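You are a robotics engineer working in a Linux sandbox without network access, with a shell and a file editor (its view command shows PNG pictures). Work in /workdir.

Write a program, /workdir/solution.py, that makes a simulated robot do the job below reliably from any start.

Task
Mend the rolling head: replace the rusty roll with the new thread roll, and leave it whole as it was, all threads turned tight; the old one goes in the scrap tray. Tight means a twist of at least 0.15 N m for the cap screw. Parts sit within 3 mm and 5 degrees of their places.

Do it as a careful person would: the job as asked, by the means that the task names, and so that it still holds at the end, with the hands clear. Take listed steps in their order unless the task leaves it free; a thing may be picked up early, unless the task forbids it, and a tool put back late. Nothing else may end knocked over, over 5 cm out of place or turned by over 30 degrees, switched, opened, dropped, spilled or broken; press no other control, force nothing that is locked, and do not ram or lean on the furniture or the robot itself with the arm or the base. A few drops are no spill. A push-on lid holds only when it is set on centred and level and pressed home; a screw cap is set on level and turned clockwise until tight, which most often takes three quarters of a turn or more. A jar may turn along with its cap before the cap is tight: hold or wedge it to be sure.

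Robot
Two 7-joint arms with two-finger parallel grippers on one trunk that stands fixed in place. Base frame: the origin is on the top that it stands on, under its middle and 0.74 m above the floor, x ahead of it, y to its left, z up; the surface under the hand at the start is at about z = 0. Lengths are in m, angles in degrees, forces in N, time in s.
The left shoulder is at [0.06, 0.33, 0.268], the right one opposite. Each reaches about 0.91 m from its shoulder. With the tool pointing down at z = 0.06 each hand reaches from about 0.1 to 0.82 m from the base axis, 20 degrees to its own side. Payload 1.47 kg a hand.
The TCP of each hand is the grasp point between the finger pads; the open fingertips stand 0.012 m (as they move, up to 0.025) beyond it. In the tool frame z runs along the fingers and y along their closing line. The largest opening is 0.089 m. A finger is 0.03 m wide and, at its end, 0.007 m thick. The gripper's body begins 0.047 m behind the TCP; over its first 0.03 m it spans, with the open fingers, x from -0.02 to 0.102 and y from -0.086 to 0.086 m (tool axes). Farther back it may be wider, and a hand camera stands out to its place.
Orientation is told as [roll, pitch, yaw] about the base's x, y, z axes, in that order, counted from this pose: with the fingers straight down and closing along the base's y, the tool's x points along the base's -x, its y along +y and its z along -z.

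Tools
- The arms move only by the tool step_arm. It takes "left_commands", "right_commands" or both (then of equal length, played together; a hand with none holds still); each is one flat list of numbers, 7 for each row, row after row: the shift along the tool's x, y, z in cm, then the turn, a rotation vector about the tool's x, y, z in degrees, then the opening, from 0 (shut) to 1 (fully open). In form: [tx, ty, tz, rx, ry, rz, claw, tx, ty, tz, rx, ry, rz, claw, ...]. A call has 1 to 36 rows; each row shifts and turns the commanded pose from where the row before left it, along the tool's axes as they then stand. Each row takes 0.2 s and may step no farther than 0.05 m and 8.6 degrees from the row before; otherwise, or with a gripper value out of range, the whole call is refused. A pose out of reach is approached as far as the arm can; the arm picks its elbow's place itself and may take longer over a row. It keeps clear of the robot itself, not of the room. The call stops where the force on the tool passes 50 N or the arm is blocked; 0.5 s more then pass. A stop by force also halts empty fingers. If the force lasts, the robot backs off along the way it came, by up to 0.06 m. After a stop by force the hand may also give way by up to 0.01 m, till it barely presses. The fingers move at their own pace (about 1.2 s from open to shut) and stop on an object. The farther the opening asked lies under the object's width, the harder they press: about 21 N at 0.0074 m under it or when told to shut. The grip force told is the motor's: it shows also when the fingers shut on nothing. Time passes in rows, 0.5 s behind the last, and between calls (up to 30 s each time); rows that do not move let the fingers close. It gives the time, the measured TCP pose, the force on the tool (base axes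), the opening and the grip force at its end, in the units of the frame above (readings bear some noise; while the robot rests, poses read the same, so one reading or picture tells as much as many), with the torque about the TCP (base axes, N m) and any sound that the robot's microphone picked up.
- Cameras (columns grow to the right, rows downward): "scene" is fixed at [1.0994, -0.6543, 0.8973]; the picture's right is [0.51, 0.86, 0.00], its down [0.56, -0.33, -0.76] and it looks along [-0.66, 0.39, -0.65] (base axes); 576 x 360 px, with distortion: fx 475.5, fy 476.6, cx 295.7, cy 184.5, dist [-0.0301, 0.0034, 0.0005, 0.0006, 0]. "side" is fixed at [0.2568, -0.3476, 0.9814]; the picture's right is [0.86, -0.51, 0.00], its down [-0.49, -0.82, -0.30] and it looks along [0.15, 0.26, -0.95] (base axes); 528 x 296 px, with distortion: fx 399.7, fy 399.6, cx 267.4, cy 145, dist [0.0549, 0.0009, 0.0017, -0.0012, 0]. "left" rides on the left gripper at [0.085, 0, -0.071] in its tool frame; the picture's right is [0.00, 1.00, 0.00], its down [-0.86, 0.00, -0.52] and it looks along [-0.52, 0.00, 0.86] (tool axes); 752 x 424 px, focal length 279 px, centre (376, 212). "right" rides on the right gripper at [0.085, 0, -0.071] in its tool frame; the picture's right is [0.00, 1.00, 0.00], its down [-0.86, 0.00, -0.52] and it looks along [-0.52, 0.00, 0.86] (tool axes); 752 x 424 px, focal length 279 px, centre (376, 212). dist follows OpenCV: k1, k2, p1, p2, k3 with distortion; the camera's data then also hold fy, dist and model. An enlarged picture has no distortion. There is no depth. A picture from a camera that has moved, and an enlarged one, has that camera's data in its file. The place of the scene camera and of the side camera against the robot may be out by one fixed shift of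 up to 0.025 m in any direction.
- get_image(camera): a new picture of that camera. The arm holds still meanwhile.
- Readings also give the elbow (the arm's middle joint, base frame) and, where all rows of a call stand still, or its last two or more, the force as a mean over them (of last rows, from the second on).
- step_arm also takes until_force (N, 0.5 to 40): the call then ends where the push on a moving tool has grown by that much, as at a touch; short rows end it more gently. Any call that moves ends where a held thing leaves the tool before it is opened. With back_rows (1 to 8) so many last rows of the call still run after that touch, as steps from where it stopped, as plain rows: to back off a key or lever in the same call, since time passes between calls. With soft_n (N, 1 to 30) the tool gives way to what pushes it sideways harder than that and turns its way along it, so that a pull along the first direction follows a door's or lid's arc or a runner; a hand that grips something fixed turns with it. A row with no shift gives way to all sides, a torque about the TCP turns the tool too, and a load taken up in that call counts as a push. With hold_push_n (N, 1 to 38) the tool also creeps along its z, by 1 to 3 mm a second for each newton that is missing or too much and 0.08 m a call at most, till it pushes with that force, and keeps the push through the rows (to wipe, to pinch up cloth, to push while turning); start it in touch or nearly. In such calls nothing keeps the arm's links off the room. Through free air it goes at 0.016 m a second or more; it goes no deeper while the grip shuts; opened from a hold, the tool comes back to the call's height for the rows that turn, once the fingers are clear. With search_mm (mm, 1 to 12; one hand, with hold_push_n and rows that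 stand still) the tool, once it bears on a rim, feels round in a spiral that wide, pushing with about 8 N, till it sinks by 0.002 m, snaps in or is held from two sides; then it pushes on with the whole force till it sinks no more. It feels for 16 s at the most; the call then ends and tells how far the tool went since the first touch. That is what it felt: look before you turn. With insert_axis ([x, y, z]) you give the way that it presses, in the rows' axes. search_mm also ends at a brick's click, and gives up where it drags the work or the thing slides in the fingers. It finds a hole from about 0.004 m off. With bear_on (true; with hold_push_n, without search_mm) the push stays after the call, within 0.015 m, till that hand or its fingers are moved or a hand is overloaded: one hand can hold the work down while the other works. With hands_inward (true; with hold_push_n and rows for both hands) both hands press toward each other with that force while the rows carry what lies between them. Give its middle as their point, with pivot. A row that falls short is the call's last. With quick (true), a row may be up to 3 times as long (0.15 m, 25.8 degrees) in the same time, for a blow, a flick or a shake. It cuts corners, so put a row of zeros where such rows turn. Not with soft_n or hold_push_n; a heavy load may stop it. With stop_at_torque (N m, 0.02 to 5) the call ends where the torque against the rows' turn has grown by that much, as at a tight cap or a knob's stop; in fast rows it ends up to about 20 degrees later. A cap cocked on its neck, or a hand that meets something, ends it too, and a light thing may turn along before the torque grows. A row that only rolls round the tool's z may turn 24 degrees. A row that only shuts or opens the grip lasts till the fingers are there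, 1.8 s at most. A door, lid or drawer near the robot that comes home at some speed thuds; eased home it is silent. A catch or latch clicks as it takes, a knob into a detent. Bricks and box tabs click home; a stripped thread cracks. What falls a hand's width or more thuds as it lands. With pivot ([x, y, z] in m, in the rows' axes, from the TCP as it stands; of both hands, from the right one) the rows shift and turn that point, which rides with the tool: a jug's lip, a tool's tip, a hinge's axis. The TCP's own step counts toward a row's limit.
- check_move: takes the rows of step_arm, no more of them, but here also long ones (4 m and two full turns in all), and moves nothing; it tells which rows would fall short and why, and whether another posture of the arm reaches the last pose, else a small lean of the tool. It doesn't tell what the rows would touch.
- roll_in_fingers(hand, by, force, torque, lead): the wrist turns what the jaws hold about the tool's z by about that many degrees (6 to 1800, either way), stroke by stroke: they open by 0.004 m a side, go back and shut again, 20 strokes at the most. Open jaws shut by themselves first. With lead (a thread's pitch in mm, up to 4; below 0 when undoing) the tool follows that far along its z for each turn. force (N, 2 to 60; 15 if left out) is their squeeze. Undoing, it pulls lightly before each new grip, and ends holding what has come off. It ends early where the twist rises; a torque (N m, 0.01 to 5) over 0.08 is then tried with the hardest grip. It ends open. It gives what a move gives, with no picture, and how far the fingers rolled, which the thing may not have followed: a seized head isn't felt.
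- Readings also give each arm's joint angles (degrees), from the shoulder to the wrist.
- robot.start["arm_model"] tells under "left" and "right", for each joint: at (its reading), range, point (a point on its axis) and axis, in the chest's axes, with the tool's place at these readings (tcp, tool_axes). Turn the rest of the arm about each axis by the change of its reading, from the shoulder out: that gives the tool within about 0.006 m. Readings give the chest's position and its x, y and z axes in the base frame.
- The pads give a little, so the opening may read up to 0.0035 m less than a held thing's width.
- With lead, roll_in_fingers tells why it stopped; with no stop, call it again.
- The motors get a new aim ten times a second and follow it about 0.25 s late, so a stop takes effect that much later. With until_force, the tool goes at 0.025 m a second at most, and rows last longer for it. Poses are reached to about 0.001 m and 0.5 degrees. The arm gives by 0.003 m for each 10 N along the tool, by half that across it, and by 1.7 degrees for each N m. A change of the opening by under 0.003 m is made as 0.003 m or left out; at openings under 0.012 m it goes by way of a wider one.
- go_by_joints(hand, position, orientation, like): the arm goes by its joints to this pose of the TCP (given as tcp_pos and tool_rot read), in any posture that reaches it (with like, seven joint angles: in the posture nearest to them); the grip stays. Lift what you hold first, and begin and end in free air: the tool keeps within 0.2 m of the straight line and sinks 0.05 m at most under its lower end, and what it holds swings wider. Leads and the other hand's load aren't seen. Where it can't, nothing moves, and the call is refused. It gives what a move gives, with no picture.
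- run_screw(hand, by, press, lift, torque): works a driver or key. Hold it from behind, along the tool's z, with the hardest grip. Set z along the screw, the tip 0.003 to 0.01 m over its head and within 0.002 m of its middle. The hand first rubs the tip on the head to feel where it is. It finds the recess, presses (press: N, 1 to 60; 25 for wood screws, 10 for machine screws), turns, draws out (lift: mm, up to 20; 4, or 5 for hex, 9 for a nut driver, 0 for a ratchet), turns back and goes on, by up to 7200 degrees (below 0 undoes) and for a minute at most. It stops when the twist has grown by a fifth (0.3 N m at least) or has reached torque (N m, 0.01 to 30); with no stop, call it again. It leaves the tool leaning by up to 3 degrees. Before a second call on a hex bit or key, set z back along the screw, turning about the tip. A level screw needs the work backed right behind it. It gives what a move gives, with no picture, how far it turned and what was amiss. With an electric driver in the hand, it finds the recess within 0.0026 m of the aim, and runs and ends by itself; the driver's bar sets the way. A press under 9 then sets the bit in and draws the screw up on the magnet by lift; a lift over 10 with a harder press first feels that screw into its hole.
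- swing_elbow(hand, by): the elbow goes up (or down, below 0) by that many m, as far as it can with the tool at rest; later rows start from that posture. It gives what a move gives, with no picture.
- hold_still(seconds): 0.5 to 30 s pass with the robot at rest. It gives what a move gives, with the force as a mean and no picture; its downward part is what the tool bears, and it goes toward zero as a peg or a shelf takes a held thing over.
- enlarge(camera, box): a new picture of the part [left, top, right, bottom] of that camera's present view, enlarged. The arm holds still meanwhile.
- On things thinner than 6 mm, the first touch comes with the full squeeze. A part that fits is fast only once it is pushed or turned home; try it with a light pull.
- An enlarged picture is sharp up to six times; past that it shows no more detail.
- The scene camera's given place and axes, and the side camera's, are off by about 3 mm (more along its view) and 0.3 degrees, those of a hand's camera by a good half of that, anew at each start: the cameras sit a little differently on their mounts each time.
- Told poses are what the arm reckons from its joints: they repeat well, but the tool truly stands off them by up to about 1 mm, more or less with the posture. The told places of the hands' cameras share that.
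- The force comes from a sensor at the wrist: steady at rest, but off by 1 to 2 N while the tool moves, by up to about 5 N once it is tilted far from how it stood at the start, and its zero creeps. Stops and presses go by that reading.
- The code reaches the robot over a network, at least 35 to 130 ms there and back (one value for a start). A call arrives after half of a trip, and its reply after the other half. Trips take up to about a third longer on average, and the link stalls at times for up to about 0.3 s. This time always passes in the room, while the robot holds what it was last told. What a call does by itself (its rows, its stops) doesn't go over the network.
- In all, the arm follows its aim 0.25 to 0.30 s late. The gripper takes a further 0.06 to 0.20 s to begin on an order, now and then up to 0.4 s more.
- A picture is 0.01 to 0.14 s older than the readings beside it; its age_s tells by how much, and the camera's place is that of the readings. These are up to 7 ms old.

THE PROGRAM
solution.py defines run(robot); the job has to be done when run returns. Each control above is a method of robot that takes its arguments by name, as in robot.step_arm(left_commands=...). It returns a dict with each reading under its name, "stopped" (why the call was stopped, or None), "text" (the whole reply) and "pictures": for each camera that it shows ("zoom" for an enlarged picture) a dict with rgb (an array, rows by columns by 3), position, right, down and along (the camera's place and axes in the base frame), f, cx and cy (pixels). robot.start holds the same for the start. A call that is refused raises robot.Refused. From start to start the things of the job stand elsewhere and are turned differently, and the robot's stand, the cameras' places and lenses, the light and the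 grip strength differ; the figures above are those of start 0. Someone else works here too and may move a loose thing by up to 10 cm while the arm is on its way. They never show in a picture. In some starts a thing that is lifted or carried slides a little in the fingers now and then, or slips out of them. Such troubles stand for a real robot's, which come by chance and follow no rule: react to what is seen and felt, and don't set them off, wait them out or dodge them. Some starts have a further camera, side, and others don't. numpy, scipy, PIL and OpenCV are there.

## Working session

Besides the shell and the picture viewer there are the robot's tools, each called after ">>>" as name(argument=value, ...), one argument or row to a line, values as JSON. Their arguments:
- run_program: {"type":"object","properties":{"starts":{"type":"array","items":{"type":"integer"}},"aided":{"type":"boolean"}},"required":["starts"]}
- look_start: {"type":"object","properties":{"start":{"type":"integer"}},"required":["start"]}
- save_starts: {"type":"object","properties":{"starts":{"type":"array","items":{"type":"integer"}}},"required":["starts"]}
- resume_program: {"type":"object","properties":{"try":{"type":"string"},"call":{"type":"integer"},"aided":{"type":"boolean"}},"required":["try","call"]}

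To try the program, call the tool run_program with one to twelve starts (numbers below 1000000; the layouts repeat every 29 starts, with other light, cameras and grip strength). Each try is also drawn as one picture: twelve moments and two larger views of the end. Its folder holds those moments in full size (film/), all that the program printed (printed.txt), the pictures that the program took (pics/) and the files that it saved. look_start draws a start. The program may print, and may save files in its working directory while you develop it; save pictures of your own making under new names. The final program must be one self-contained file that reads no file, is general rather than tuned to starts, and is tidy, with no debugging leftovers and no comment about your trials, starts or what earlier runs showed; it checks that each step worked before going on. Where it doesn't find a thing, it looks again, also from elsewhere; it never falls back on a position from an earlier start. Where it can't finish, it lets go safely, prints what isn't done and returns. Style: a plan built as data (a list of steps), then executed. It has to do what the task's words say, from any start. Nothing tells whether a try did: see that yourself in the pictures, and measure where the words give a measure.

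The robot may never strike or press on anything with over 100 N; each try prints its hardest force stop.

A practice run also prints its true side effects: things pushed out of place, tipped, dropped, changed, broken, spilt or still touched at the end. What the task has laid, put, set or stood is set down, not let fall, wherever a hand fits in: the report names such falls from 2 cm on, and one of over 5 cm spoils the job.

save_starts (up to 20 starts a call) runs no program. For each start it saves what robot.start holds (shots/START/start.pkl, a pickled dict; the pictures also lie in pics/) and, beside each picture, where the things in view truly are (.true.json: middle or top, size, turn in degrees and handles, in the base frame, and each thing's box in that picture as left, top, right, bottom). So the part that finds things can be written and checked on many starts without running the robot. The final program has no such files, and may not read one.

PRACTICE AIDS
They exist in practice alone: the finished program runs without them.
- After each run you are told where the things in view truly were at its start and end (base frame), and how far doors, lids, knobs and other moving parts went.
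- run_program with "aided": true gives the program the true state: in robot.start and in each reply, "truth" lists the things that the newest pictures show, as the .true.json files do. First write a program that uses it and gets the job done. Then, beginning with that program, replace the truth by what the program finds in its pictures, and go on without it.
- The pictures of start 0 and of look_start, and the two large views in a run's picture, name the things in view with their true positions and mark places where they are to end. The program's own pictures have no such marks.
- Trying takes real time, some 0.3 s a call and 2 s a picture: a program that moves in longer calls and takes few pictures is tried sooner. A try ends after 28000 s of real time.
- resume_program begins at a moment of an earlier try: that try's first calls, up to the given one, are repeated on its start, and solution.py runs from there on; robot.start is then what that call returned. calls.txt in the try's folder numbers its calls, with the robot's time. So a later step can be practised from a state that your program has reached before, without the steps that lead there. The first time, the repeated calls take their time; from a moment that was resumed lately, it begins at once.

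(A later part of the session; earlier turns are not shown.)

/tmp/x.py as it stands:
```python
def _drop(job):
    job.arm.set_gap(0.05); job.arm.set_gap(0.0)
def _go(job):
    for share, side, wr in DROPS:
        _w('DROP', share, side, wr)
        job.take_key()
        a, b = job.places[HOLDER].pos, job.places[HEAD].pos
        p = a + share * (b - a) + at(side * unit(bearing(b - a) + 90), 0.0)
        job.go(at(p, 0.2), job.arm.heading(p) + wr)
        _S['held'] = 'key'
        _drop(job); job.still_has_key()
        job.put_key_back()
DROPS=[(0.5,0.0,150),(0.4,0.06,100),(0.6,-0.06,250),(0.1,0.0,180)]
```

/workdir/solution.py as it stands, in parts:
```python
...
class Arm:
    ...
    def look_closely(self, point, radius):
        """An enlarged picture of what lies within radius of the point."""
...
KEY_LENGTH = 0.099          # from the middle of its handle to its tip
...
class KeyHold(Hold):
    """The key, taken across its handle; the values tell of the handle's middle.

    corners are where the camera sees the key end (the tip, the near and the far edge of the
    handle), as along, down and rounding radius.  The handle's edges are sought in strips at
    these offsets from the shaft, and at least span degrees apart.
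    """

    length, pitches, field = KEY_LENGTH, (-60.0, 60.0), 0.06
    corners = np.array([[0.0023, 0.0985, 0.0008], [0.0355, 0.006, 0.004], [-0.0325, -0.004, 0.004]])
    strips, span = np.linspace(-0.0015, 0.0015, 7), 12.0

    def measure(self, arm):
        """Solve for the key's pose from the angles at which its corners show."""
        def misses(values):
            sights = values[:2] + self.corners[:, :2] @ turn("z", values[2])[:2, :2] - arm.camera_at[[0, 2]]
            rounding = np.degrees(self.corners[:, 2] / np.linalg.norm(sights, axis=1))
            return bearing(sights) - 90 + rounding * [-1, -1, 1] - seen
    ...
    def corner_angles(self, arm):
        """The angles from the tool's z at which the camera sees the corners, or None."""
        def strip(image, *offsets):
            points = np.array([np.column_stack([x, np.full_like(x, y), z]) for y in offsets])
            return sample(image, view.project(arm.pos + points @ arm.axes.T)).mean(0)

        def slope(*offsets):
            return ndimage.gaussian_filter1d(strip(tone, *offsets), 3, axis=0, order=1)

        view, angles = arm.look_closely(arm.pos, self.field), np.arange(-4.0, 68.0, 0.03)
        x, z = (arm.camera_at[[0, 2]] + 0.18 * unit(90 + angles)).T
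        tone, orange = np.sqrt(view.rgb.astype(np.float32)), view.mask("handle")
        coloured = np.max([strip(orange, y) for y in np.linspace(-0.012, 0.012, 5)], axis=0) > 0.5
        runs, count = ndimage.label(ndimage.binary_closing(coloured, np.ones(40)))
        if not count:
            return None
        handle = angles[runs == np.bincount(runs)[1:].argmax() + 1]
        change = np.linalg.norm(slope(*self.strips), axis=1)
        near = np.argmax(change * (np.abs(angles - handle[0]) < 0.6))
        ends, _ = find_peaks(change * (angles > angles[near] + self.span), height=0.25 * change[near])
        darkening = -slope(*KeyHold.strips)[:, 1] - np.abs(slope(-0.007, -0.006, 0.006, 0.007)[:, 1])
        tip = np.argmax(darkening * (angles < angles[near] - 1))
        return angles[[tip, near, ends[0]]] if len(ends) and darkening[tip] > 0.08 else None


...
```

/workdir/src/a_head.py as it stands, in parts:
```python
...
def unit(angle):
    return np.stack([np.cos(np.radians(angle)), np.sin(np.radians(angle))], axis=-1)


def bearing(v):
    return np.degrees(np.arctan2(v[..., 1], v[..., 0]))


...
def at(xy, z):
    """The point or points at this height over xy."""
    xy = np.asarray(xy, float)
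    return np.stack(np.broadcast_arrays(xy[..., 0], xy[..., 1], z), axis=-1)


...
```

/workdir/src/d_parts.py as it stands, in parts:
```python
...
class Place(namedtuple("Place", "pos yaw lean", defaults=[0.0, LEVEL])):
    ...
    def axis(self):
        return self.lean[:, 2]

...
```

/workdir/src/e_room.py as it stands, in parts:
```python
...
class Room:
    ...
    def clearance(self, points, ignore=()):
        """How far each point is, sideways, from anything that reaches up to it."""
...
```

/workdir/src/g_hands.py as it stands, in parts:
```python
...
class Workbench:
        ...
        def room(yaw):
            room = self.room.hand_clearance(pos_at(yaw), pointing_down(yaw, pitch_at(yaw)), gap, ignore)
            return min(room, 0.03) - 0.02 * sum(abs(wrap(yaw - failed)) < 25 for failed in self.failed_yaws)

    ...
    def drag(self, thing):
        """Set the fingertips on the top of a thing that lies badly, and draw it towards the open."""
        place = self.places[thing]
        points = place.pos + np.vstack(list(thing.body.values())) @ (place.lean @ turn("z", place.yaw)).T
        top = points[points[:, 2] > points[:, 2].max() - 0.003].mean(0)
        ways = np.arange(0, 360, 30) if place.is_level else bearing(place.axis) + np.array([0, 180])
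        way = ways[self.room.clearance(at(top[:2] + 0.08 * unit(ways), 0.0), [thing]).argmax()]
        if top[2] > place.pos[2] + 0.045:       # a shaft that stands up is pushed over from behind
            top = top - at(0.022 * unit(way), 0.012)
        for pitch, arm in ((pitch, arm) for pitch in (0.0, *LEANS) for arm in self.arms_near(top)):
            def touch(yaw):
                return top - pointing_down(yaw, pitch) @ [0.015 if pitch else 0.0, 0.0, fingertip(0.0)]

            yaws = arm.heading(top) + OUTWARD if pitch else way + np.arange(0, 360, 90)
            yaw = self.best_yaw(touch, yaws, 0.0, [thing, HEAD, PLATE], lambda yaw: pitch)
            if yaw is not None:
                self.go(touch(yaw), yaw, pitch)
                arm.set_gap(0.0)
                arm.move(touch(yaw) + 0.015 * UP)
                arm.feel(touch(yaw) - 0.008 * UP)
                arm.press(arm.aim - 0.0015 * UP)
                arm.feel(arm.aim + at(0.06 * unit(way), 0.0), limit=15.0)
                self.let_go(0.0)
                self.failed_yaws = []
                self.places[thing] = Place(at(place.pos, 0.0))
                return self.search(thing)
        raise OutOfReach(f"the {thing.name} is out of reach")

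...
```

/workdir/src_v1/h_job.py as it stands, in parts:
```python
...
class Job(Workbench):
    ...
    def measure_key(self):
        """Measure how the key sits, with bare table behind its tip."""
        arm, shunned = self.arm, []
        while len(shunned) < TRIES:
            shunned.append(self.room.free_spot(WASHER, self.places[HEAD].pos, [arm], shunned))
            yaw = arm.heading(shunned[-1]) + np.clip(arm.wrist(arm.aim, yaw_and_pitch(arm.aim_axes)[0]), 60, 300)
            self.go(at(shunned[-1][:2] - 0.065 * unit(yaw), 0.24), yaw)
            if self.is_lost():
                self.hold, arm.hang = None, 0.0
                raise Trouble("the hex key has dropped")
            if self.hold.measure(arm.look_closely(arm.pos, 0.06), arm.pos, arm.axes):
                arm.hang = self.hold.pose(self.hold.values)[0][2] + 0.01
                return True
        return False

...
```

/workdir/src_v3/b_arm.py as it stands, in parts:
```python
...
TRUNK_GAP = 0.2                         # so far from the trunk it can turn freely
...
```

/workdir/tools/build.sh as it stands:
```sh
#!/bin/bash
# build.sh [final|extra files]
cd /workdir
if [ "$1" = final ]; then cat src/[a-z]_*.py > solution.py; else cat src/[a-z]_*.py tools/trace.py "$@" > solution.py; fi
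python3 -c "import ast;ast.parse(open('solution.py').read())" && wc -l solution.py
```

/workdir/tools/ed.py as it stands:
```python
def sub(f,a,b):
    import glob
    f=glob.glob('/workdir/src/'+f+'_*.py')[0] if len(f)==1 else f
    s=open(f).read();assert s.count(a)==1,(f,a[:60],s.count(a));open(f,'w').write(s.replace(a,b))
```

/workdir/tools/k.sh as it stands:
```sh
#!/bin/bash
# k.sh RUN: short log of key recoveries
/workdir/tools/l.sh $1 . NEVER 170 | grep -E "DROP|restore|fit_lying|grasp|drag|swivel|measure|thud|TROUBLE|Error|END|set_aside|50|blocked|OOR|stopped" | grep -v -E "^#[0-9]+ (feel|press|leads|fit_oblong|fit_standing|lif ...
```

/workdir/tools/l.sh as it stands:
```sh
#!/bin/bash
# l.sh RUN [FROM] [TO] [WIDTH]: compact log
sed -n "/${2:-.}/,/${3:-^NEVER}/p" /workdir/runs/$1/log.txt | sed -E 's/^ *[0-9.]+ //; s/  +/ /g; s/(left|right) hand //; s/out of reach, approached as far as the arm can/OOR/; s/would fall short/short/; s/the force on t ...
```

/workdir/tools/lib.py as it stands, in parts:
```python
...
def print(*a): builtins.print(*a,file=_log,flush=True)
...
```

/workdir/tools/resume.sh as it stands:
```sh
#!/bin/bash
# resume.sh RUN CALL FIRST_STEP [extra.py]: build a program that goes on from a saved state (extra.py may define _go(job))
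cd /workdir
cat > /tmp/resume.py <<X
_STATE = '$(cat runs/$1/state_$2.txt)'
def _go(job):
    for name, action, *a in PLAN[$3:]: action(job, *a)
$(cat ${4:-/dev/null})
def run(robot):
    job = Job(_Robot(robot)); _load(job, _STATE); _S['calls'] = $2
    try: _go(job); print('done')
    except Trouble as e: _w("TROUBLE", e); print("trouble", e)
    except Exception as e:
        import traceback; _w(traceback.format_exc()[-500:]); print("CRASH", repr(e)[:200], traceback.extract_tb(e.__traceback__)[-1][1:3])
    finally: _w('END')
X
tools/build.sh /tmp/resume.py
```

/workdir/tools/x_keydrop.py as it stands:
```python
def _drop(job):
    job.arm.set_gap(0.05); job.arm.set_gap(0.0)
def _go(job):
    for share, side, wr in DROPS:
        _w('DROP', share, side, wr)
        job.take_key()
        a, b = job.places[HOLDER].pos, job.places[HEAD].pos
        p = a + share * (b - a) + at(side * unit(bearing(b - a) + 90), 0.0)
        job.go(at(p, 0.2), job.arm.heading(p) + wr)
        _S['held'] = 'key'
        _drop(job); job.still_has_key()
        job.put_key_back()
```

```bash
cd /workdir && python3 - <<'E'
exec(open('tools/ed.py').read())
sub('g', '''        ways = np.arange(0, 360, 30) if place.is_level else bearing(place.axis) + np.array([0, 180])
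        way = ways[self.room.clearance(at(top[:2] + 0.08 * unit(ways), 0.0), [thing]).argmax()]
''', '''        ways = np.arange(0, 360, 30) if place.axis[2] > 0.7 else bearing(place.axis) + np.array([0, 180])
        ends = at(top[:2] + 0.08 * unit(ways), 0.0)
        way = ways[np.argmax(self.room.clearance(ends, [thing]) + np.minimum(ends[:, 0], TRUNK_GAP))]
''')
E
(cat tools/x_keydrop.py; echo "DROPS=[(0.4,0.06,100),(0.6,-0.06,250),(0.1,0.0,180),(0.2,0.03,290)]") > /tmp/x.py;  tools/resume.sh 042_start231 417 15 /tmp/x.py
```

```text
2110 solution.py
```

>>> resume_program(
  try="042_start231",
  call=417,
)

```text
start 231: the program ran to its end; ended at 1630 s after 427 calls; force stops 0; side effects: none; picture: runs/054_start231/film.png
truly, at the start (base frame, m): thread roll middle [0.326, 0.288, 0.013], turned 2.0 degrees; bronze thrust washer middle [0.226, 0.057, 0.073], turned -135.0 degrees; thread roll middle [0.239, 0.005, 0.057], turned -135.0 degrees; bronze thrust washer middle [0.239, 0.005, 0.073], turned -135.0 degrees; thread roll middle [0.277, 0.043, 0.057], turned -135.0 degrees; bronze thrust washer middle [0.277, 0.043, 0.073], turned -135.0 degrees; front plate middle [0.242, 0.041, 0.089], turned -135.0 degrees; cap screw middle [0.226, 0.057, 0.082], turned -135.0 degrees; cap screw middle [0.239, 0.005, 0.082], turned -135.0 degrees; cap screw middle [0.277, 0.043, 0.082], turned -135.0 degrees; rusty roll middle [0.226, 0.057, 0.057], turned -135.0 degrees; scrap tray top [0.458, 0.182, 0.004], turned 7.0 degrees; leaflet middle [0.549, -0.072, 0.133], turned -136.0 degrees; tee handled hex key middle [0.124, -0.131, 0.058], turned -135.0 degrees; scrap tray middle [0.458, 0.182, 0.015], turned 7.0 degrees
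truly, at the end (base frame, m): thread roll middle [0.225, 0.058, 0.057], turned -34.0 degrees; bronze thrust washer middle [0.225, 0.058, 0.073], turned -118.0 degrees; thread roll middle [0.239, 0.005, 0.057], turned -135.0 degrees; bronze thrust washer middle [0.239, 0.005, 0.073], turned -135.0 degrees; thread roll middle [0.277, 0.043, 0.057], turned -135.0 degrees; bronze thrust washer middle [0.277, 0.043, 0.073], turned -135.0 degrees; front plate middle [0.242, 0.041, 0.089], turned -135.0 degrees; cap screw middle [0.226, 0.057, 0.082], turned -131.0 degrees; cap screw middle [0.239, 0.005, 0.082], turned -102.0 degrees; cap screw middle [0.277, 0.043, 0.082], turned -107.0 degrees; rusty roll middle [0.459, 0.183, 0.017], turned -176.0 degrees; scrap tray top [0.458, 0.182, 0.004], turned 7.0 degrees; tee handled hex key middle [0.125, -0.131, 0.058], turned -135.0 degrees; leaflet middle [0.549, -0.072, 0.133], turned -136.0 degrees
done
```

```bash
cd /workdir && tools/k.sh 054_start231 | grep -v measure | cut -c1-120; (cat tools/x_keydrop.py; echo "DROPS=[(0.4,0.06,100),(0.6,-0.06,250),(0.1,0.0,180),(0.9,0.0,290)]") > /tmp/x.py;  tools/resume.sh 042_start238 380 15 /tmp/x.py
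```

```text
#417 DROP 0.4 0.06 100
#433 heard: thud
#439 > restore_key 
#456 fit_lying P([104.3 70.2 0.0],-166.7) q0.83 
#467 grasp FK,13.29,0,0.0889 -> True 
#468 > swivel_key 
#500 ! check_move short:  meet the other arm; short by 0.001 m and 22.0 degrees; no clear posture reaches the last pose 
#501 ! check_move short:  meet the other arm; short by 0.001 m and 20.0 degrees; another posture of the arm reaches the 
#502 ! check_move short:  meet the other arm; short by 0.0 m and 18.0 degrees; another posture of the arm reaches the l
#503 ! check_move short:  meet the other arm; short by 0.001 m and 12.0 degrees; another posture of the arm reaches the 
#504 ! check_move short:  meet the other arm; short by 0.003 m and 17.0 degrees; no clear posture reaches the last pose 
#505 ! check_move short:  meet the other arm; short by 0.001 m and 4.0 degrees; no clear posture reaches the last pose f
#506 ! check_move short:  meet the other arm; short by 0.0 m and 20.0 degrees; no clear posture reaches the last pose f
#508 ! check_move short:  meet the other arm; short by 0.016 m and 3.0 degrees; no clear posture reaches the last pose f
#509 ! check_move short:  meet the other arm; short by 0.029 m and 7.0 degrees; no clear posture reaches the last pose f
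#514 DROP 0.6 -0.06 250
#532 heard: thud
#536 > restore_key 
#558 fit_lying P([381.6 16.2 11.4],-153.4,lean90>149) q0.78 
#558 > drag FK
#591 fit_lying (_,_,_,_,_),FK,[404.0 36.0 15.0] -> P([393.6 11.0 0.5],148.4,lean17>158) q0.90 
#597 grasp FK,148.4,16.59,0.0889 -> True 
#598 > swivel_key 
#622 stopped in row 17 (left hand): touch
#626 OOR:  meet the other arm; short by 0.006 m and 0.0 degrees)
#631 DROP 0.1 0.0 180
#649 heard: thud
#650 > put_key_back 
#650 > holster 
#655 > restore_key 
#679 fit_lying (_,_,_,_,_),FK,[264.0 -98.0 15.0] -> P([292.7 -98.4 10.8],-27.2,lean90>-112) q0.72 
#679 > drag FK
#686 heard: thud
#710 fit_lying (_,_,_,_),FK,[304.0 -142.0 15.0] -> P([279.8 -133.8 0.0],68.0) q0.88 
#719 grasp FK,68.01,0,0.0889 -> True 
#720 > swivel_key 
#750 DROP 0.2 0.03 290
#750 > take_key 
#768 heard: thud, thud
#772 > restore_key 
#790 fit_lying P([54.4 115.6 0.0],-81.7) q0.73 
#796 grasp FK,98.32,0,0.0889 -> True 
#797 > swivel_key 
#828 stopped in row 17 (left hand): touch
#844 END
2110 solution.py
```

>>> resume_program(
  try="042_start238",
  call=380,
)

```text
start 238: the program ran to its end; ended at 1684 s after 489 calls; force stops 0; side effects: none; picture: runs/055_start238/film.png
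truly, at the start (base frame, m): thread roll middle [0.425, 0.211, 0.013], turned -44.0 degrees; bronze thrust washer middle [0.296, 0.128, 0.073], turned -135.0 degrees; thread roll middle [0.31, 0.076, 0.057], turned -135.0 degrees; thread roll middle [0.348, 0.114, 0.057], turned -135.0 degrees; bronze thrust washer middle [0.348, 0.114, 0.073], turned -135.0 degrees; front plate middle [0.313, 0.111, 0.089], turned -135.0 degrees; cap screw middle [0.296, 0.128, 0.082], turned -135.0 degrees; cap screw middle [0.31, 0.076, 0.082], turned -135.0 degrees; cap screw middle [0.348, 0.114, 0.082], turned -135.0 degrees; rusty roll middle [0.296, 0.128, 0.057], turned -135.0 degrees; scrap tray top [0.315, 0.326, 0.004], turned 34.0 degrees; leaflet middle [0.594, -0.046, 0.133], turned -137.0 degrees; scrap tray middle [0.315, 0.326, 0.015], turned 34.0 degrees; tee handled hex key middle [0.194, -0.06, 0.058], turned -135.0 degrees
truly, at the end (base frame, m): thread roll middle [0.296, 0.128, 0.057], turned -116.0 degrees; bronze thrust washer middle [0.296, 0.128, 0.073], turned -135.0 degrees; thread roll middle [0.31, 0.076, 0.057], turned -135.0 degrees; bronze thrust washer middle [0.31, 0.076, 0.073], turned -135.0 degrees; thread roll middle [0.348, 0.114, 0.057], turned -134.0 degrees; bronze thrust washer middle [0.348, 0.114, 0.073], turned -134.0 degrees; front plate middle [0.313, 0.111, 0.089], turned -135.0 degrees; cap screw middle [0.296, 0.128, 0.082], turned -100.0 degrees; cap screw middle [0.31, 0.076, 0.082], turned -130.0 degrees; cap screw middle [0.348, 0.114, 0.082], turned -105.0 degrees; rusty roll middle [0.315, 0.327, 0.017], turned 34.0 degrees; scrap tray top [0.315, 0.326, 0.004], turned 34.0 degrees; tee handled hex key middle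 [0.194, -0.062, 0.058], turned 45.0 degrees; leaflet middle [0.614, -0.065, 0.133], turned -142.0 degrees; scrap tray middle [0.315, 0.326, 0.015], turned 34.0 degrees
done
```

```bash
cd /workdir && tools/k.sh 055_start238 | grep -v -E "measure|check_move" | cut -c1-140; grep -n "detour" runs/055_start238/log.txt | cut -c1-120
```

```text
#380 DROP 0.4 0.06 100
#395 heard: thud
#396 heard: thud
#399 > restore_key 
#418 fit_lying P([119.3 121.4 0.0],155.4) q0.97 
#424 grasp FK,335.4,0,0.0889 -> True 
#425 > swivel_key 
#461 DROP 0.6 -0.06 250
#476 heard: thud
#479 > restore_key 
#503 fit_lying (_,_,_,_,_),FK,[304.0 -102.0 5.0] -> P([332.4 -97.3 0.0],-83.6) q0.66 
#504 ! detour [348.9 -28.3 320.8] [332.4 -97.3 155.4]
#512 grasp FK,96.38,0,0.0889 -> True 
#513 > swivel_key 
#543 DROP 0.1 0.0 180
#557 heard: thud
#561 > restore_key 
#578 fit_lying P([151.5 68.1 9.8],-23.2,lean90>-89) q0.86 
#578 > drag FK
#585 heard: thud
#608 fit_lying P([152.5 86.7 0.0],-89.1) q0.93 
#618 grasp FK,90.87,0,0.0889 -> True 
#619 > swivel_key 
#656 stopped in row 17 (left hand): touch
#662 DROP 0.9 0.0 290
#677 heard: thud
#680 > restore_key 
#697 fit_lying P([602.8 57.2 35.3],50.6,lean85>141) q0.75 
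#697 > drag FK
#722 fit_lying P([587.3 87.5 0.0],38.9) q0.88 
#727 stopped in row 4 (left hand): touch
#727 grasp FK,38.89,0,0.0889 -> False 
#745 fit_lying P([586.3 87.9 0.0],39.4) q0.91 
#750 stopped in row 6 (left hand): touch
#750 grasp FK,219.4,0,0.0889 -> False 
#768 fit_lying P([586.9 87.9 0.0],39.2) q0.90 
#776 stopped in row 5 (left hand): touch
#776 grasp FK,219.2,0,0.0889 -> False 
#795 fit_lying P([586.4 88.2 0.0],38.7) q0.90 
#795 > drag FK
#800 stopped in row 6 (left hand): touch
#829 fit_lying (_,_,_,_,_),FK,[540.0 160.0 5.0] -> P([559.5 137.3 0.0],38.9) q0.83 
#835 grasp FK,218.9,0,0.0889 -> True 
#836 > swivel_key 
#869 END
52:1064.5 #491      ! detour [304.0 -102.1 170.0] [304.0 -102.0 170.0]
57:1086.1 #504      ! detour [348.9 -28.3 320.8] [332.4 -97.3 155.4]
118:1297.8 #645     ! detour [394.0 -117.7 245.5] [513.6 43.3 245.5]
191:1604.8 #817       ! detour [539.9 159.8 170.1] [540.0 160.0 170.0]
```

View /workdir/runs/055_start238/film.png

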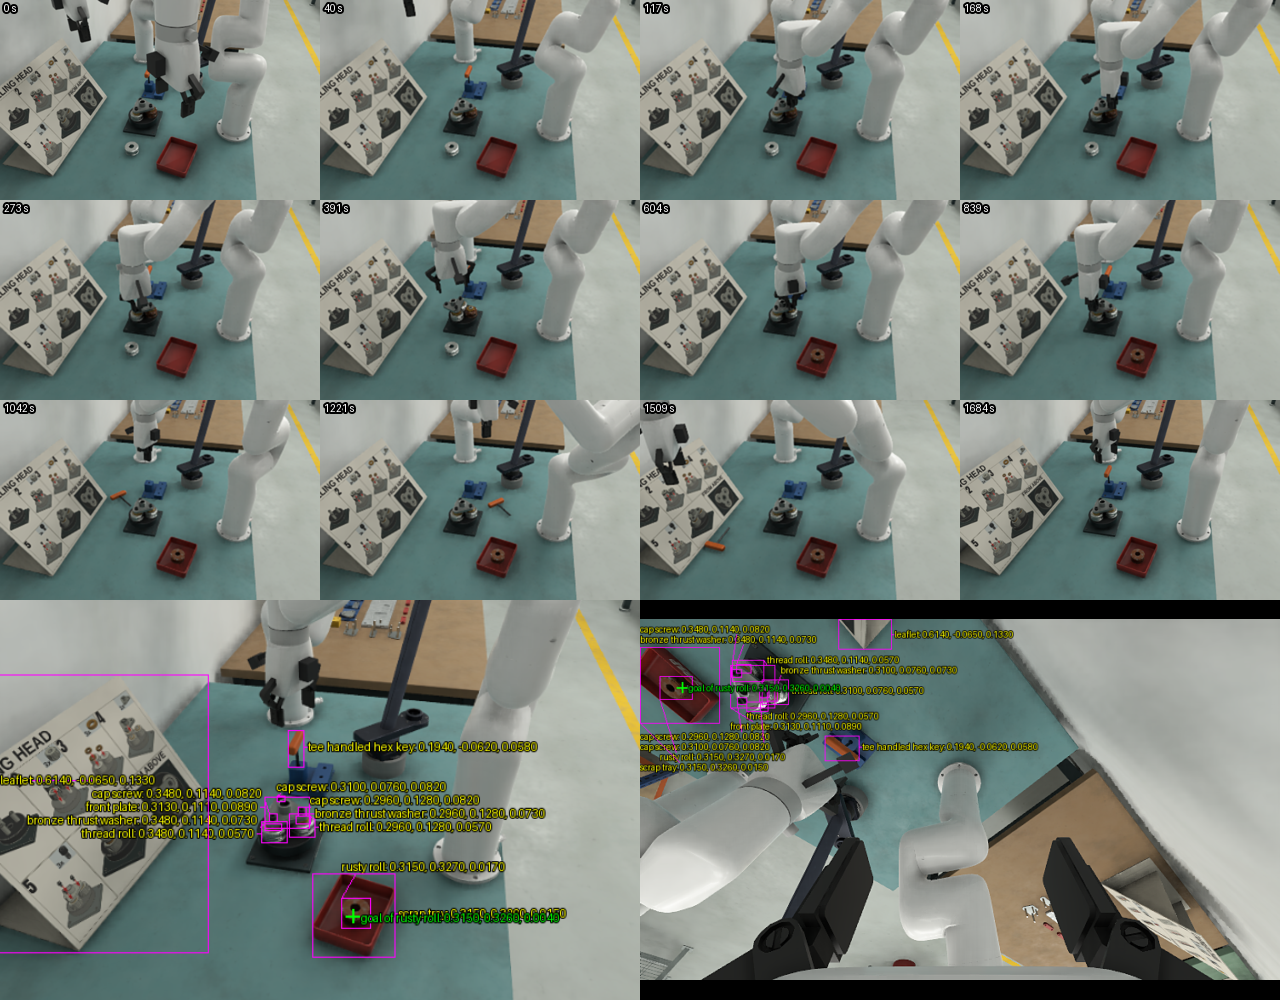

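```bash
cd /workdir && python3 - <<'E'
exec(open('tools/ed.py').read())
sub('f', '''    length, pitches, field = KEY_LENGTH, (-60.0, 60.0), 0.06
''', '''    length, pitches = KEY_LENGTH, (-60.0, 60.0)
''')
sub('f', '''arm.look_closely(arm.pos, self.field)''', '''arm.look_closely(arm.pos, 0.06)''')
E
tools/build.sh final; python3 -m pyflakes solution.py 2>&1 | head; python3 - <<'E'
import re,ast
s=open('/workdir/solution.py').read()
t=ast.parse(s)
names=set()
for n in ast.walk(t):
    if isinstance(n,(ast.FunctionDef,ast.ClassDef)): names.add(n.name)
for n in t.body:
    if isinstance(n,ast.Assign):
        for x in ast.walk(n.targets[0]):
            if isinstance(x,ast.Name): names.add(x.id)
print([n for n in names if len(re.findall(r'\b'+n+r'\b',s))<2])
E
awk 'length>110' solution.py; cp solution.py final_056.py; rm -rf src_v4; cp -r src src_v4
```

```text
1962 solution.py
python3.13: No module named pyflakes
[]
```

>>> run_program(
  starts=[1012,1013,1014,1015,1016,1017,1018,1019,1020,1021,1022,1023],
)

```text
start 1012: the program ran to its end; ended at 1072 s after 462 calls; force stops 0; side effects: none; picture: runs/056_start1012/film.png
truly, at the start (base frame, m): thread roll middle [0.262, 0.252, 0.013], turned -74.0 degrees; bronze thrust washer middle [0.226, 0.057, 0.073], turned -135.0 degrees; thread roll middle [0.239, 0.005, 0.057], turned -135.0 degrees; bronze thrust washer middle [0.239, 0.005, 0.073], turned -135.0 degrees; thread roll middle [0.277, 0.043, 0.057], turned -135.0 degrees; bronze thrust washer middle [0.277, 0.043, 0.073], turned -135.0 degrees; front plate middle [0.242, 0.041, 0.089], turned -135.0 degrees; cap screw middle [0.226, 0.057, 0.082], turned -135.0 degrees; cap screw middle [0.239, 0.005, 0.082], turned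 -135.0 degrees; cap screw middle [0.277, 0.043, 0.082], turned -135.0 degrees; rusty roll middle [0.226, 0.057, 0.057], turned -135.0 degrees; scrap tray top [0.427, 0.117, 0.004], turned -148.0 degrees; leaflet middle [0.532, -0.086, 0.133], turned -127.0 degrees; scrap tray middle [0.427, 0.117, 0.015], turned -148.0 degrees; tee handled hex key middle [0.124, -0.131, 0.058], turned -135.0 degrees
truly, at the end (base frame, m): thread roll middle [0.225, 0.058, 0.057], turned -98.0 degrees; bronze thrust washer middle [0.226, 0.057, 0.073], turned -135.0 degrees; thread roll middle [0.239, 0.005, 0.057], turned -135.0 degrees; bronze thrust washer middle [0.239, 0.005, 0.073], turned -135.0 degrees; thread roll middle [0.277, 0.043, 0.057], turned -135.0 degrees; bronze thrust washer middle [0.277, 0.043, 0.073], turned -135.0 degrees; front plate middle [0.242, 0.041, 0.089], turned -135.0 degrees; cap screw middle [0.226, 0.057, 0.082], turned -101.0 degrees; cap screw middle [0.239, 0.005, 0.082], turned -100.0 degrees; cap screw middle [0.277, 0.043, 0.082], turned -98.0 degrees; rusty roll middle [0.43, 0.117, 0.017], turned 33.0 degrees; scrap tray top [0.427, 0.117, 0.004], turned -148.0 degrees
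The rolling head is mended.

start 1013: the program ran to its end; ended at 1047 s after 457 calls; force stops 0; side effects: none; picture: runs/056_start1013/film.png
truly, at the start (base frame, m): thread roll middle [0.41, -0.051, 0.013], turned 6.0 degrees; bronze thrust washer middle [0.367, -0.199, 0.073], turned -45.0 degrees; thread roll middle [0.419, -0.185, 0.057], turned -45.0 degrees; bronze thrust washer middle [0.419, -0.185, 0.073], turned -45.0 degrees; thread roll middle [0.381, -0.147, 0.057], turned -45.0 degrees; bronze thrust washer middle [0.381, -0.147, 0.073], turned -45.0 degrees; front plate middle [0.383, -0.182, 0.089], turned -45.0 degrees; cap screw middle [0.367, -0.199, 0.082], turned -45.0 degrees; cap screw middle [0.419, -0.185, 0.082], turned -45.0 degrees; cap screw middle [0.381, -0.147, 0.082], turned -45.0 degrees; rusty roll middle [0.367, -0.199, 0.057], turned -45.0 degrees; scrap tray top [0.234, -0.07, 0.004], turned -68.0 degrees; leaflet middle [0.59, 0.039, 0.133], turned -43.0 degrees; tee handled hex key middle [0.555, -0.301, 0.058], turned -45.0 degrees; scrap tray middle [0.234, -0.07, 0.015], turned -68.0 degrees
truly, at the end (base frame, m): thread roll middle [0.367, -0.199, 0.057], turned -2.0 degrees; thread roll middle [0.419, -0.185, 0.057], turned -45.0 degrees; bronze thrust washer middle [0.419, -0.185, 0.073], turned -45.0 degrees; thread roll middle [0.381, -0.147, 0.057], turned -45.0 degrees; bronze thrust washer middle [0.381, -0.147, 0.073], turned -45.0 degrees; front plate middle [0.383, -0.182, 0.089], turned -45.0 degrees; cap screw middle [0.367, -0.199, 0.082], turned -14.0 degrees; cap screw middle [0.419, -0.185, 0.082], turned -10.0 degrees; cap screw middle [0.381, -0.147, 0.082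], turned -11.0 degrees; rusty roll middle [0.234, -0.068, 0.017], turned 112.0 degrees; scrap tray top [0.234, -0.07, 0.004], turned -68.0 degrees
The rolling head is mended.

start 1014: the program ran to its end; ended at 1088 s after 464 calls; force stops 0; side effects: none; picture: runs/056_start1014/film.png
truly, at the start (base frame, m): thread roll middle [0.326, 0.288, 0.013], turned 2.0 degrees; bronze thrust washer middle [0.226, 0.057, 0.073], turned -135.0 degrees; thread roll middle [0.239, 0.005, 0.057], turned -135.0 degrees; bronze thrust washer middle [0.239, 0.005, 0.073], turned -135.0 degrees; thread roll middle [0.277, 0.043, 0.057], turned -135.0 degrees; bronze thrust washer middle [0.277, 0.043, 0.073], turned -135.0 degrees; front plate middle [0.242, 0.041, 0.089], turned -135.0 degrees; cap screw middle [0.226, 0.057, 0.082], turned -135.0 degrees; cap screw middle [0.239, 0.005, 0.082], turned -135.0 degrees; cap screw middle [0.277, 0.043, 0.082], turned -135.0 degrees; rusty roll middle [0.226, 0.057, 0.057], turned -135.0 degrees; scrap tray top [0.458, 0.182, 0.004], turned 7.0 degrees; tee handled hex key middle [0.124, -0.131, 0.058], turned -135.0 degrees; leaflet middle [0.549, -0.072, 0.133], turned -136.0 degrees; scrap tray middle [0.458, 0.182, 0.015], turned 7.0 degrees
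truly, at the end (base frame, m): thread roll middle [0.226, 0.057, 0.057], turned -33.0 degrees; bronze thrust washer middle [0.226, 0.057, 0.073], turned -135.0 degrees; thread roll middle [0.239, 0.005, 0.057], turned -135.0 degrees; bronze thrust washer middle [0.239, 0.005, 0.073], turned -135.0 degrees; thread roll middle [0.277, 0.043, 0.057], turned -135.0 degrees; bronze thrust washer middle [0.277, 0.043, 0.073], turned -135.0 degrees; front plate middle [0.242, 0.041, 0.089], turned -135.0 degrees; cap screw middle [0.226, 0.057, 0.082], turned -102.0 degrees; cap screw middle [0.239, 0.005, 0.082], turned -102.0 degrees; cap screw middle [0.277, 0.043, 0.082], turned -102.0 degrees; rusty roll middle [0.46, 0.182, 0.017], turned -172.0 degrees; scrap tray top [0.458, 0.182, 0.004], turned 7.0 degrees
The rolling head is mended.

start 1015: the program ran to its end; ended at 1221 s after 528 calls; force stops 0; side effects: none; picture: runs/056_start1015/film.png
truly, at the start (base frame, m): thread roll middle [0.233, -0.257, 0.013], turned 141.0 degrees; bronze thrust washer middle [0.367, -0.199, 0.073], turned -45.0 degrees; thread roll middle [0.419, -0.185, 0.057], turned -45.0 degrees; bronze thrust washer middle [0.419, -0.185, 0.073], turned -45.0 degrees; thread roll middle [0.381, -0.147, 0.057], turned -45.0 degrees; bronze thrust washer middle [0.381, -0.147, 0.073], turned -45.0 degrees; front plate middle [0.383, -0.182, 0.089], turned -45.0 degrees; cap screw middle [0.367, -0.199, 0.082], turned -45.0 degrees; cap screw middle [0.419, -0.185, 0.082], turned -45.0 degrees; cap screw middle [0.381, -0.147, 0.082], turned -45.0 degrees; rusty roll middle [0.367, -0.199, 0.057], turned -45.0 degrees; scrap tray top [0.226, -0.005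, 0.004], turned -47.0 degrees; tee handled hex key middle [0.555, -0.301, 0.058], turned -45.0 degrees; scrap tray middle [0.226, -0.005, 0.015], turned -47.0 degrees; leaflet middle [0.615, -0.003, 0.133], turned -54.0 degrees
truly, at the end (base frame, m): thread roll middle [0.367, -0.199, 0.057], turned 38.0 degrees; bronze thrust washer middle [0.367, -0.199, 0.073], turned -45.0 degrees; thread roll middle [0.419, -0.185, 0.057], turned -45.0 degrees; bronze thrust washer middle [0.419, -0.185, 0.073], turned -45.0 degrees; thread roll middle [0.381, -0.147, 0.057], turned -45.0 degrees; bronze thrust washer middle [0.381, -0.147, 0.073], turned -45.0 degrees; front plate middle [0.384, -0.182, 0.089], turned -45.0 degrees; cap screw middle [0.367, -0.199, 0.082], turned -6.0 degrees; cap screw middle [0.419, -0.185, 0.082], turned -7.0 degrees; cap screw middle [0.381, -0.147, 0.082], turned -12.0 degrees; rusty roll middle [0.225, -0.003, 0.017], turned -47.0 degrees; scrap tray top [0.226, -0.005, 0.004], turned -47.0 degrees
Stopped: the fallen hex key is nowhere to be seen.  Not done: tighten cap screw 1; tighten cap screw 2; tighten cap screw 3; put the hex key back; inspect the head; draw the hand back.

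start 1016: the program ran to its end; ended at 1061 s after 504 calls; force stops 0; side effects: none; picture: runs/056_start1016/film.png
truly, at the start (base frame, m): thread roll middle [0.284, -0.291, 0.013], turned 11.0 degrees; bronze thrust washer middle [0.367, -0.199, 0.073], turned -45.0 degrees; thread roll middle [0.419, -0.185, 0.057], turned -45.0 degrees; bronze thrust washer middle [0.419, -0.185, 0.073], turned -45.0 degrees; thread roll middle [0.381, -0.147, 0.057], turned -45.0 degrees; bronze thrust washer middle [0.381, -0.147, 0.073], turned -45.0 degrees; front plate middle [0.383, -0.182, 0.089], turned -45.0 degrees; cap screw middle [0.367, -0.199, 0.082], turned -45.0 degrees; cap screw middle [0.419, -0.185, 0.082], turned -45.0 degrees; cap screw middle [0.381, -0.147, 0.082], turned -45.0 degrees; rusty roll middle [0.367, -0.199, 0.057], turned -45.0 degrees; scrap tray top [0.275, -0.078, 0.004], turned -145.0 degrees; leaflet middle [0.567, 0.018, 0.133], turned -47.0 degrees; tee handled hex key middle [0.555, -0.301, 0.058], turned -45.0 degrees; scrap tray middle [0.275, -0.078, 0.015], turned -145.0 degrees
truly, at the end (base frame, m): thread roll middle [0.367, -0.198, 0.057], turned 84.0 degrees; bronze thrust washer middle [0.367, -0.198, 0.073], turned -30.0 degrees; thread roll middle [0.419, -0.185, 0.057], turned -45.0 degrees; bronze thrust washer middle [0.419, -0.185, 0.073], turned -45.0 degrees; thread roll middle [0.381, -0.147, 0.057], turned -45.0 degrees; bronze thrust washer middle [0.381, -0.147, 0.073], turned -45.0 degrees; front plate middle [0.384, -0.182, 0.089], turned -45.0 degrees; cap screw middle [0.367, -0.199, 0.082], turned -32.0 degrees; cap screw middle [0.419, -0.185, 0.082], turned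 -45.0 degrees; cap screw middle [0.381, -0.147, 0.082], turned -48.0 degrees; rusty roll middle [0.276, -0.076, 0.017], turned 34.0 degrees; scrap tray top [0.275, -0.078, 0.004], turned -145.0 degrees
The rolling head is mended.

start 1017: the program ran to its end; ended at 1096 s after 480 calls; force stops 0; side effects: none; picture: runs/056_start1017/film.png
truly, at the start (base frame, m): thread roll middle [0.217, 0.326, 0.013], turned -120.0 degrees; bronze thrust washer middle [0.296, 0.128, 0.073], turned -135.0 degrees; thread roll middle [0.31, 0.076, 0.057], turned -135.0 degrees; bronze thrust washer middle [0.31, 0.076, 0.073], turned -135.0 degrees; thread roll middle [0.348, 0.114, 0.057], turned -135.0 degrees; bronze thrust washer middle [0.348, 0.114, 0.073], turned -135.0 degrees; front plate middle [0.313, 0.111, 0.089], turned -135.0 degrees; cap screw middle [0.296, 0.128, 0.082], turned -135.0 degrees; cap screw middle [0.31, 0.076, 0.082], turned -135.0 degrees; cap screw middle [0.348, 0.114, 0.082], turned -135.0 degrees; rusty roll middle [0.296, 0.128, 0.057], turned -135.0 degrees; scrap tray top [0.443, 0.287, 0.004], turned -162.0 degrees; leaflet middle [0.574, 0.0, 0.133], turned -135.0 degrees; tee handled hex key middle [0.194, -0.06, 0.058], turned -135.0 degrees; scrap tray middle [0.443, 0.287, 0.015], turned -162.0 degrees
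truly, at the end (base frame, m): thread roll middle [0.297, 0.128, 0.057], turned -163.0 degrees; bronze thrust washer middle [0.296, 0.128, 0.073], turned -135.0 degrees; thread roll middle [0.31, 0.076, 0.057], turned -135.0 degrees; bronze thrust washer middle [0.31, 0.076, 0.073], turned -135.0 degrees; thread roll middle [0.348, 0.114, 0.057], turned -135.0 degrees; bronze thrust washer middle [0.348, 0.114, 0.073], turned -135.0 degrees; front plate middle [0.313, 0.111, 0.089], turned -135.0 degrees; cap screw middle [0.296, 0.128, 0.082], turned -102.0 degrees; cap screw middle [0.31, 0.076, 0.082], turned -104.0 degrees; cap screw middle [0.348, 0.114, 0.082], turned -105.0 degrees; rusty roll middle [0.445, 0.286, 0.017], turned 18.0 degrees; scrap tray top [0.443, 0.287, 0.004], turned -162.0 degrees
The rolling head is mended.

start 1018: the program ran to its end; ended at 1029 s after 457 calls; force stops 0; side effects: none; picture: runs/056_start1018/film.png
truly, at the start (base frame, m): thread roll middle [0.157, -0.138, 0.013], turned -20.0 degrees; bronze thrust washer middle [0.367, -0.199, 0.073], turned -45.0 degrees; thread roll middle [0.419, -0.185, 0.057], turned -45.0 degrees; bronze thrust washer middle [0.419, -0.185, 0.073], turned -45.0 degrees; thread roll middle [0.381, -0.147, 0.057], turned -45.0 degrees; bronze thrust washer middle [0.381, -0.147, 0.073], turned -45.0 degrees; front plate middle [0.383, -0.182, 0.089], turned -45.0 degrees; cap screw middle [0.367, -0.199, 0.082], turned -45.0 degrees; cap screw middle [0.419, -0.185, 0.082], turned -45.0 degrees; cap screw middle [0.381, -0.147, 0.082], turned -45.0 degrees; rusty roll middle [0.367, -0.199, 0.057], turned -45.0 degrees; scrap tray top [0.242, 0.012,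 0.004], turned 136.0 degrees; tee handled hex key middle [0.555, -0.301, 0.058], turned -45.0 degrees; scrap tray middle [0.242, 0.012, 0.015], turned 136.0 degrees; leaflet middle [0.592, -0.047, 0.133], turned -51.0 degrees
truly, at the end (base frame, m): thread roll middle [0.367, -0.199, 0.057], turned -38.0 degrees; bronze thrust washer middle [0.367, -0.198, 0.073], turned -44.0 degrees; thread roll middle [0.419, -0.185, 0.057], turned -45.0 degrees; bronze thrust washer middle [0.419, -0.185, 0.073], turned -45.0 degrees; thread roll middle [0.381, -0.147, 0.057], turned -45.0 degrees; bronze thrust washer middle [0.381, -0.147, 0.073], turned -45.0 degrees; front plate middle [0.384, -0.183, 0.089], turned -45.0 degrees; cap screw middle [0.367, -0.199, 0.082], turned -11.0 degrees; cap screw middle [0.419, -0.185, 0.082], turned -11.0 degrees; cap screw middle [0.381, -0.147, 0.082], turned -16.0 degrees; rusty roll middle [0.24, 0.014, 0.017], turned -43.0 degrees; scrap tray top [0.242, 0.012, 0.004], turned 136.0 degrees
The rolling head is mended.

start 1019: the program ran to its end; ended at 1045 s after 458 calls; force stops 0; side effects: none; picture: runs/056_start1019/film.png
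truly, at the start (base frame, m): thread roll middle [0.326, 0.192, 0.013], turned 141.0 degrees; bronze thrust washer middle [0.226, 0.057, 0.073], turned -135.0 degrees; thread roll middle [0.239, 0.005, 0.057], turned -135.0 degrees; bronze thrust washer middle [0.239, 0.005, 0.073], turned -135.0 degrees; thread roll middle [0.277, 0.043, 0.057], turned -135.0 degrees; bronze thrust washer middle [0.277, 0.043, 0.073], turned -135.0 degrees; front plate middle [0.242, 0.041, 0.089], turned -135.0 degrees; cap screw middle [0.226, 0.057, 0.082], turned -135.0 degrees; cap screw middle [0.239, 0.005, 0.082], turned -135.0 degrees; cap screw middle [0.277, 0.043, 0.082], turned -135.0 degrees; rusty roll middle [0.226, 0.057, 0.057], turned -135.0 degrees; scrap tray top [0.466, 0.162, 0.004], turned -135.0 degrees; leaflet middle [0.481, -0.07, 0.133], turned -136.0 degrees; tee handled hex key middle [0.124, -0.131, 0.058], turned -135.0 degrees; scrap tray middle [0.466, 0.162, 0.015], turned -135.0 degrees
truly, at the end (base frame, m): thread roll middle [0.225, 0.057, 0.057], turned 63.0 degrees; bronze thrust washer middle [0.226, 0.057, 0.073], turned -135.0 degrees; thread roll middle [0.239, 0.005, 0.057], turned -135.0 degrees; bronze thrust washer middle [0.239, 0.005, 0.073], turned -135.0 degrees; thread roll middle [0.277, 0.043, 0.057], turned -135.0 degrees; bronze thrust washer middle [0.277, 0.043, 0.073], turned -135.0 degrees; front plate middle [0.242, 0.041, 0.089], turned -135.0 degrees; cap screw middle [0.226, 0.057, 0.082], turned -108.0 degrees; cap screw middle [0.239, 0.005, 0.082], turned -109.0 degrees; cap screw middle [0.277, 0.043, 0.082], turned -106.0 degrees; rusty roll middle [0.468, 0.162, 0.017], turned -136.0 degrees; scrap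 tray top [0.466, 0.162, 0.004], turned -135.0 degrees
The rolling head is mended.

start 1020: the program ran to its end; ended at 1048 s after 448 calls; force stops 0; side effects: none; picture: runs/056_start1020/film.png
truly, at the start (base frame, m): thread roll middle [0.179, -0.081, 0.013], turned -135.0 degrees; bronze thrust washer middle [0.367, -0.199, 0.073], turned -45.0 degrees; thread roll middle [0.419, -0.185, 0.057], turned -45.0 degrees; bronze thrust washer middle [0.419, -0.185, 0.073], turned -45.0 degrees; thread roll middle [0.381, -0.147, 0.057], turned -45.0 degrees; bronze thrust washer middle [0.381, -0.147, 0.073], turned -45.0 degrees; front plate middle [0.383, -0.182, 0.089], turned -45.0 degrees; cap screw middle [0.367, -0.199, 0.082], turned -45.0 degrees; cap screw middle [0.419, -0.185, 0.082], turned -45.0 degrees; cap screw middle [0.381, -0.147, 0.082], turned -45.0 degrees; rusty roll middle [0.367, -0.199, 0.057], turned -45.0 degrees; scrap tray top [0.299, -0.028, 0.004], turned -72.0 degrees; leaflet middle [0.573, 0.063, 0.133], turned -49.0 degrees; tee handled hex key middle [0.555, -0.301, 0.058], turned -45.0 degrees; scrap tray middle [0.299, -0.028, 0.015], turned -72.0 degrees
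truly, at the end (base frame, m): thread roll middle [0.367, -0.199, 0.057], turned -124.0 degrees; bronze thrust washer middle [0.367, -0.199, 0.073], turned -46.0 degrees; thread roll middle [0.419, -0.185, 0.057], turned -45.0 degrees; bronze thrust washer middle [0.419, -0.185, 0.073], turned -45.0 degrees; thread roll middle [0.381, -0.147, 0.057], turned -45.0 degrees; bronze thrust washer middle [0.381, -0.147, 0.073], turned -45.0 degrees; front plate middle [0.383, -0.182, 0.089], turned -45.0 degrees; cap screw middle [0.367, -0.199, 0.082], turned -20.0 degrees; cap screw middle [0.419, -0.185, 0.082], turned -12.0 degrees; cap screw middle [0.381, -0.147, 0.082], turned -28.0 degrees; rusty roll middle [0.298, -0.026, 0.017], turned -71.0 degrees; scrap tray top [0.299, -0.028, 0.004], turned -72.0 degrees
The rolling head is mended.

start 1021: the program ran to its end; ended at 977 s after 449 calls; force stops 0; side effects: none; picture: runs/056_start1021/film.png
truly, at the start (base frame, m): thread roll middle [0.425, 0.211, 0.013], turned -44.0 degrees; bronze thrust washer middle [0.296, 0.128, 0.073], turned -135.0 degrees; thread roll middle [0.31, 0.076, 0.057], turned -135.0 degrees; bronze thrust washer middle [0.31, 0.076, 0.073], turned -135.0 degrees; thread roll middle [0.348, 0.114, 0.057], turned -135.0 degrees; bronze thrust washer middle [0.348, 0.114, 0.073], turned -135.0 degrees; front plate middle [0.313, 0.111, 0.089], turned -135.0 degrees; cap screw middle [0.296, 0.128, 0.082], turned -135.0 degrees; cap screw middle [0.31, 0.076, 0.082], turned -135.0 degrees; cap screw middle [0.348, 0.114, 0.082], turned -135.0 degrees; rusty roll middle [0.296, 0.128, 0.057], turned -135.0 degrees; scrap tray top [0.315, 0.326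, 0.004], turned 34.0 degrees; leaflet middle [0.594, -0.046, 0.133], turned -137.0 degrees; tee handled hex key middle [0.194, -0.06, 0.058], turned -135.0 degrees; scrap tray middle [0.315, 0.326, 0.015], turned 34.0 degrees
truly, at the end (base frame, m): thread roll middle [0.296, 0.128, 0.057], turned -115.0 degrees; bronze thrust washer middle [0.296, 0.128, 0.073], turned -136.0 degrees; thread roll middle [0.31, 0.076, 0.057], turned -135.0 degrees; bronze thrust washer middle [0.31, 0.076, 0.073], turned -135.0 degrees; thread roll middle [0.348, 0.114, 0.057], turned -135.0 degrees; bronze thrust washer middle [0.348, 0.114, 0.073], turned -135.0 degrees; front plate middle [0.313, 0.112, 0.089], turned -135.0 degrees; cap screw middle [0.296, 0.128, 0.082], turned -121.0 degrees; cap screw middle [0.31, 0.076, 0.082], turned -136.0 degrees; cap screw middle [0.348, 0.114, 0.082], turned -116.0 degrees; rusty roll middle [0.317, 0.326, 0.017], turned 34.0 degrees; scrap tray top [0.315, 0.326, 0.004], turned 34.0 degrees
The rolling head is mended.

start 1022: the program ran to its end; ended at 1081 s after 494 calls; force stops 0; side effects: none; picture: runs/056_start1022/film.png
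truly, at the start (base frame, m): thread roll middle [0.174, -0.228, 0.013], turned 150.0 degrees; bronze thrust washer middle [0.367, -0.199, 0.073], turned -45.0 degrees; thread roll middle [0.419, -0.185, 0.057], turned -45.0 degrees; bronze thrust washer middle [0.419, -0.185, 0.073], turned -45.0 degrees; thread roll middle [0.381, -0.147, 0.057], turned -45.0 degrees; bronze thrust washer middle [0.381, -0.147, 0.073], turned -45.0 degrees; front plate middle [0.383, -0.182, 0.089], turned -45.0 degrees; cap screw middle [0.367, -0.199, 0.082], turned -45.0 degrees; cap screw middle [0.419, -0.185, 0.082], turned -45.0 degrees; cap screw middle [0.381, -0.147, 0.082], turned -45.0 degrees; rusty roll middle [0.367, -0.199, 0.057], turned -45.0 degrees; scrap tray top [0.264, -0.035, 0.004], turned -173.0 degrees; leaflet middle [0.561, 0.011, 0.133], turned -50.0 degrees; tee handled hex key middle [0.555, -0.301, 0.058], turned -45.0 degrees; scrap tray middle [0.264, -0.035, 0.015], turned -173.0 degrees
truly, at the end (base frame, m): thread roll middle [0.367, -0.199, 0.057], turned 139.0 degrees; bronze thrust washer middle [0.367, -0.198, 0.073], turned -30.0 degrees; thread roll middle [0.419, -0.185, 0.057], turned -45.0 degrees; bronze thrust washer middle [0.419, -0.185, 0.073], turned -45.0 degrees; thread roll middle [0.381, -0.147, 0.057], turned -45.0 degrees; bronze thrust washer middle [0.381, -0.147, 0.073], turned -45.0 degrees; front plate middle [0.383, -0.182, 0.089], turned -45.0 degrees; cap screw middle [0.367, -0.199, 0.082], turned -11.0 degrees; cap screw middle [0.419, -0.185, 0.082], turned -19.0 degrees; cap screw middle [0.381, -0.147, 0.082], turned 0.0 degrees; rusty roll middle [0.264, -0.035, 0.017], turned 8.0 degrees; scrap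 tray top [0.264, -0.035, 0.004], turned -173.0 degrees
The rolling head is mended.

start 1023: the program ran to its end; ended at 1130 s after 490 calls; force stops 0; side effects: none; picture: runs/056_start1023/film.png
truly, at the start (base frame, m): thread roll middle [0.362, 0.318, 0.013], turned -173.0 degrees; bronze thrust washer middle [0.296, 0.199, 0.073], turned -135.0 degrees; thread roll middle [0.31, 0.147, 0.057], turned -135.0 degrees; bronze thrust washer middle [0.31, 0.147, 0.073], turned -135.0 degrees; thread roll middle [0.348, 0.185, 0.057], turned -135.0 degrees; bronze thrust washer middle [0.348, 0.185, 0.073], turned -135.0 degrees; front plate middle [0.313, 0.182, 0.089], turned -135.0 degrees; cap screw middle [0.296, 0.199, 0.082], turned -135.0 degrees; cap screw middle [0.31, 0.147, 0.082], turned -135.0 degrees; cap screw middle [0.348, 0.185, 0.082], turned -135.0 degrees; rusty roll middle [0.296, 0.199, 0.057], turned -135.0 degrees; scrap tray top [0.55, 0.279, 0.004], turned -155.0 degrees; leaflet middle [0.411, -0.089, 0.133], turned -151.0 degrees; tee handled hex key middle [0.194, 0.011, 0.058], turned -135.0 degrees; scrap tray middle [0.55, 0.279, 0.015], turned -155.0 degrees
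truly, at the end (base frame, m): thread roll middle [0.296, 0.199, 0.057], turned 108.0 degrees; bronze thrust washer middle [0.297, 0.199, 0.073], turned -151.0 degrees; thread roll middle [0.31, 0.147, 0.057], turned -135.0 degrees; bronze thrust washer middle [0.31, 0.147, 0.073], turned -135.0 degrees; thread roll middle [0.348, 0.185, 0.057], turned -135.0 degrees; bronze thrust washer middle [0.348, 0.185, 0.073], turned -135.0 degrees; front plate middle [0.313, 0.182, 0.089], turned -135.0 degrees; cap screw middle [0.296, 0.199, 0.082], turned -98.0 degrees; cap screw middle [0.31, 0.147, 0.082], turned -94.0 degrees; cap screw middle [0.348, 0.185, 0.082], turned -100.0 degrees; rusty roll middle [0.552, 0.279, 0.017], turned -154.0 degrees; scrap tray top [0.55, 0.279, 0.004], turned -155.0 degrees
The rolling head is mended.
```

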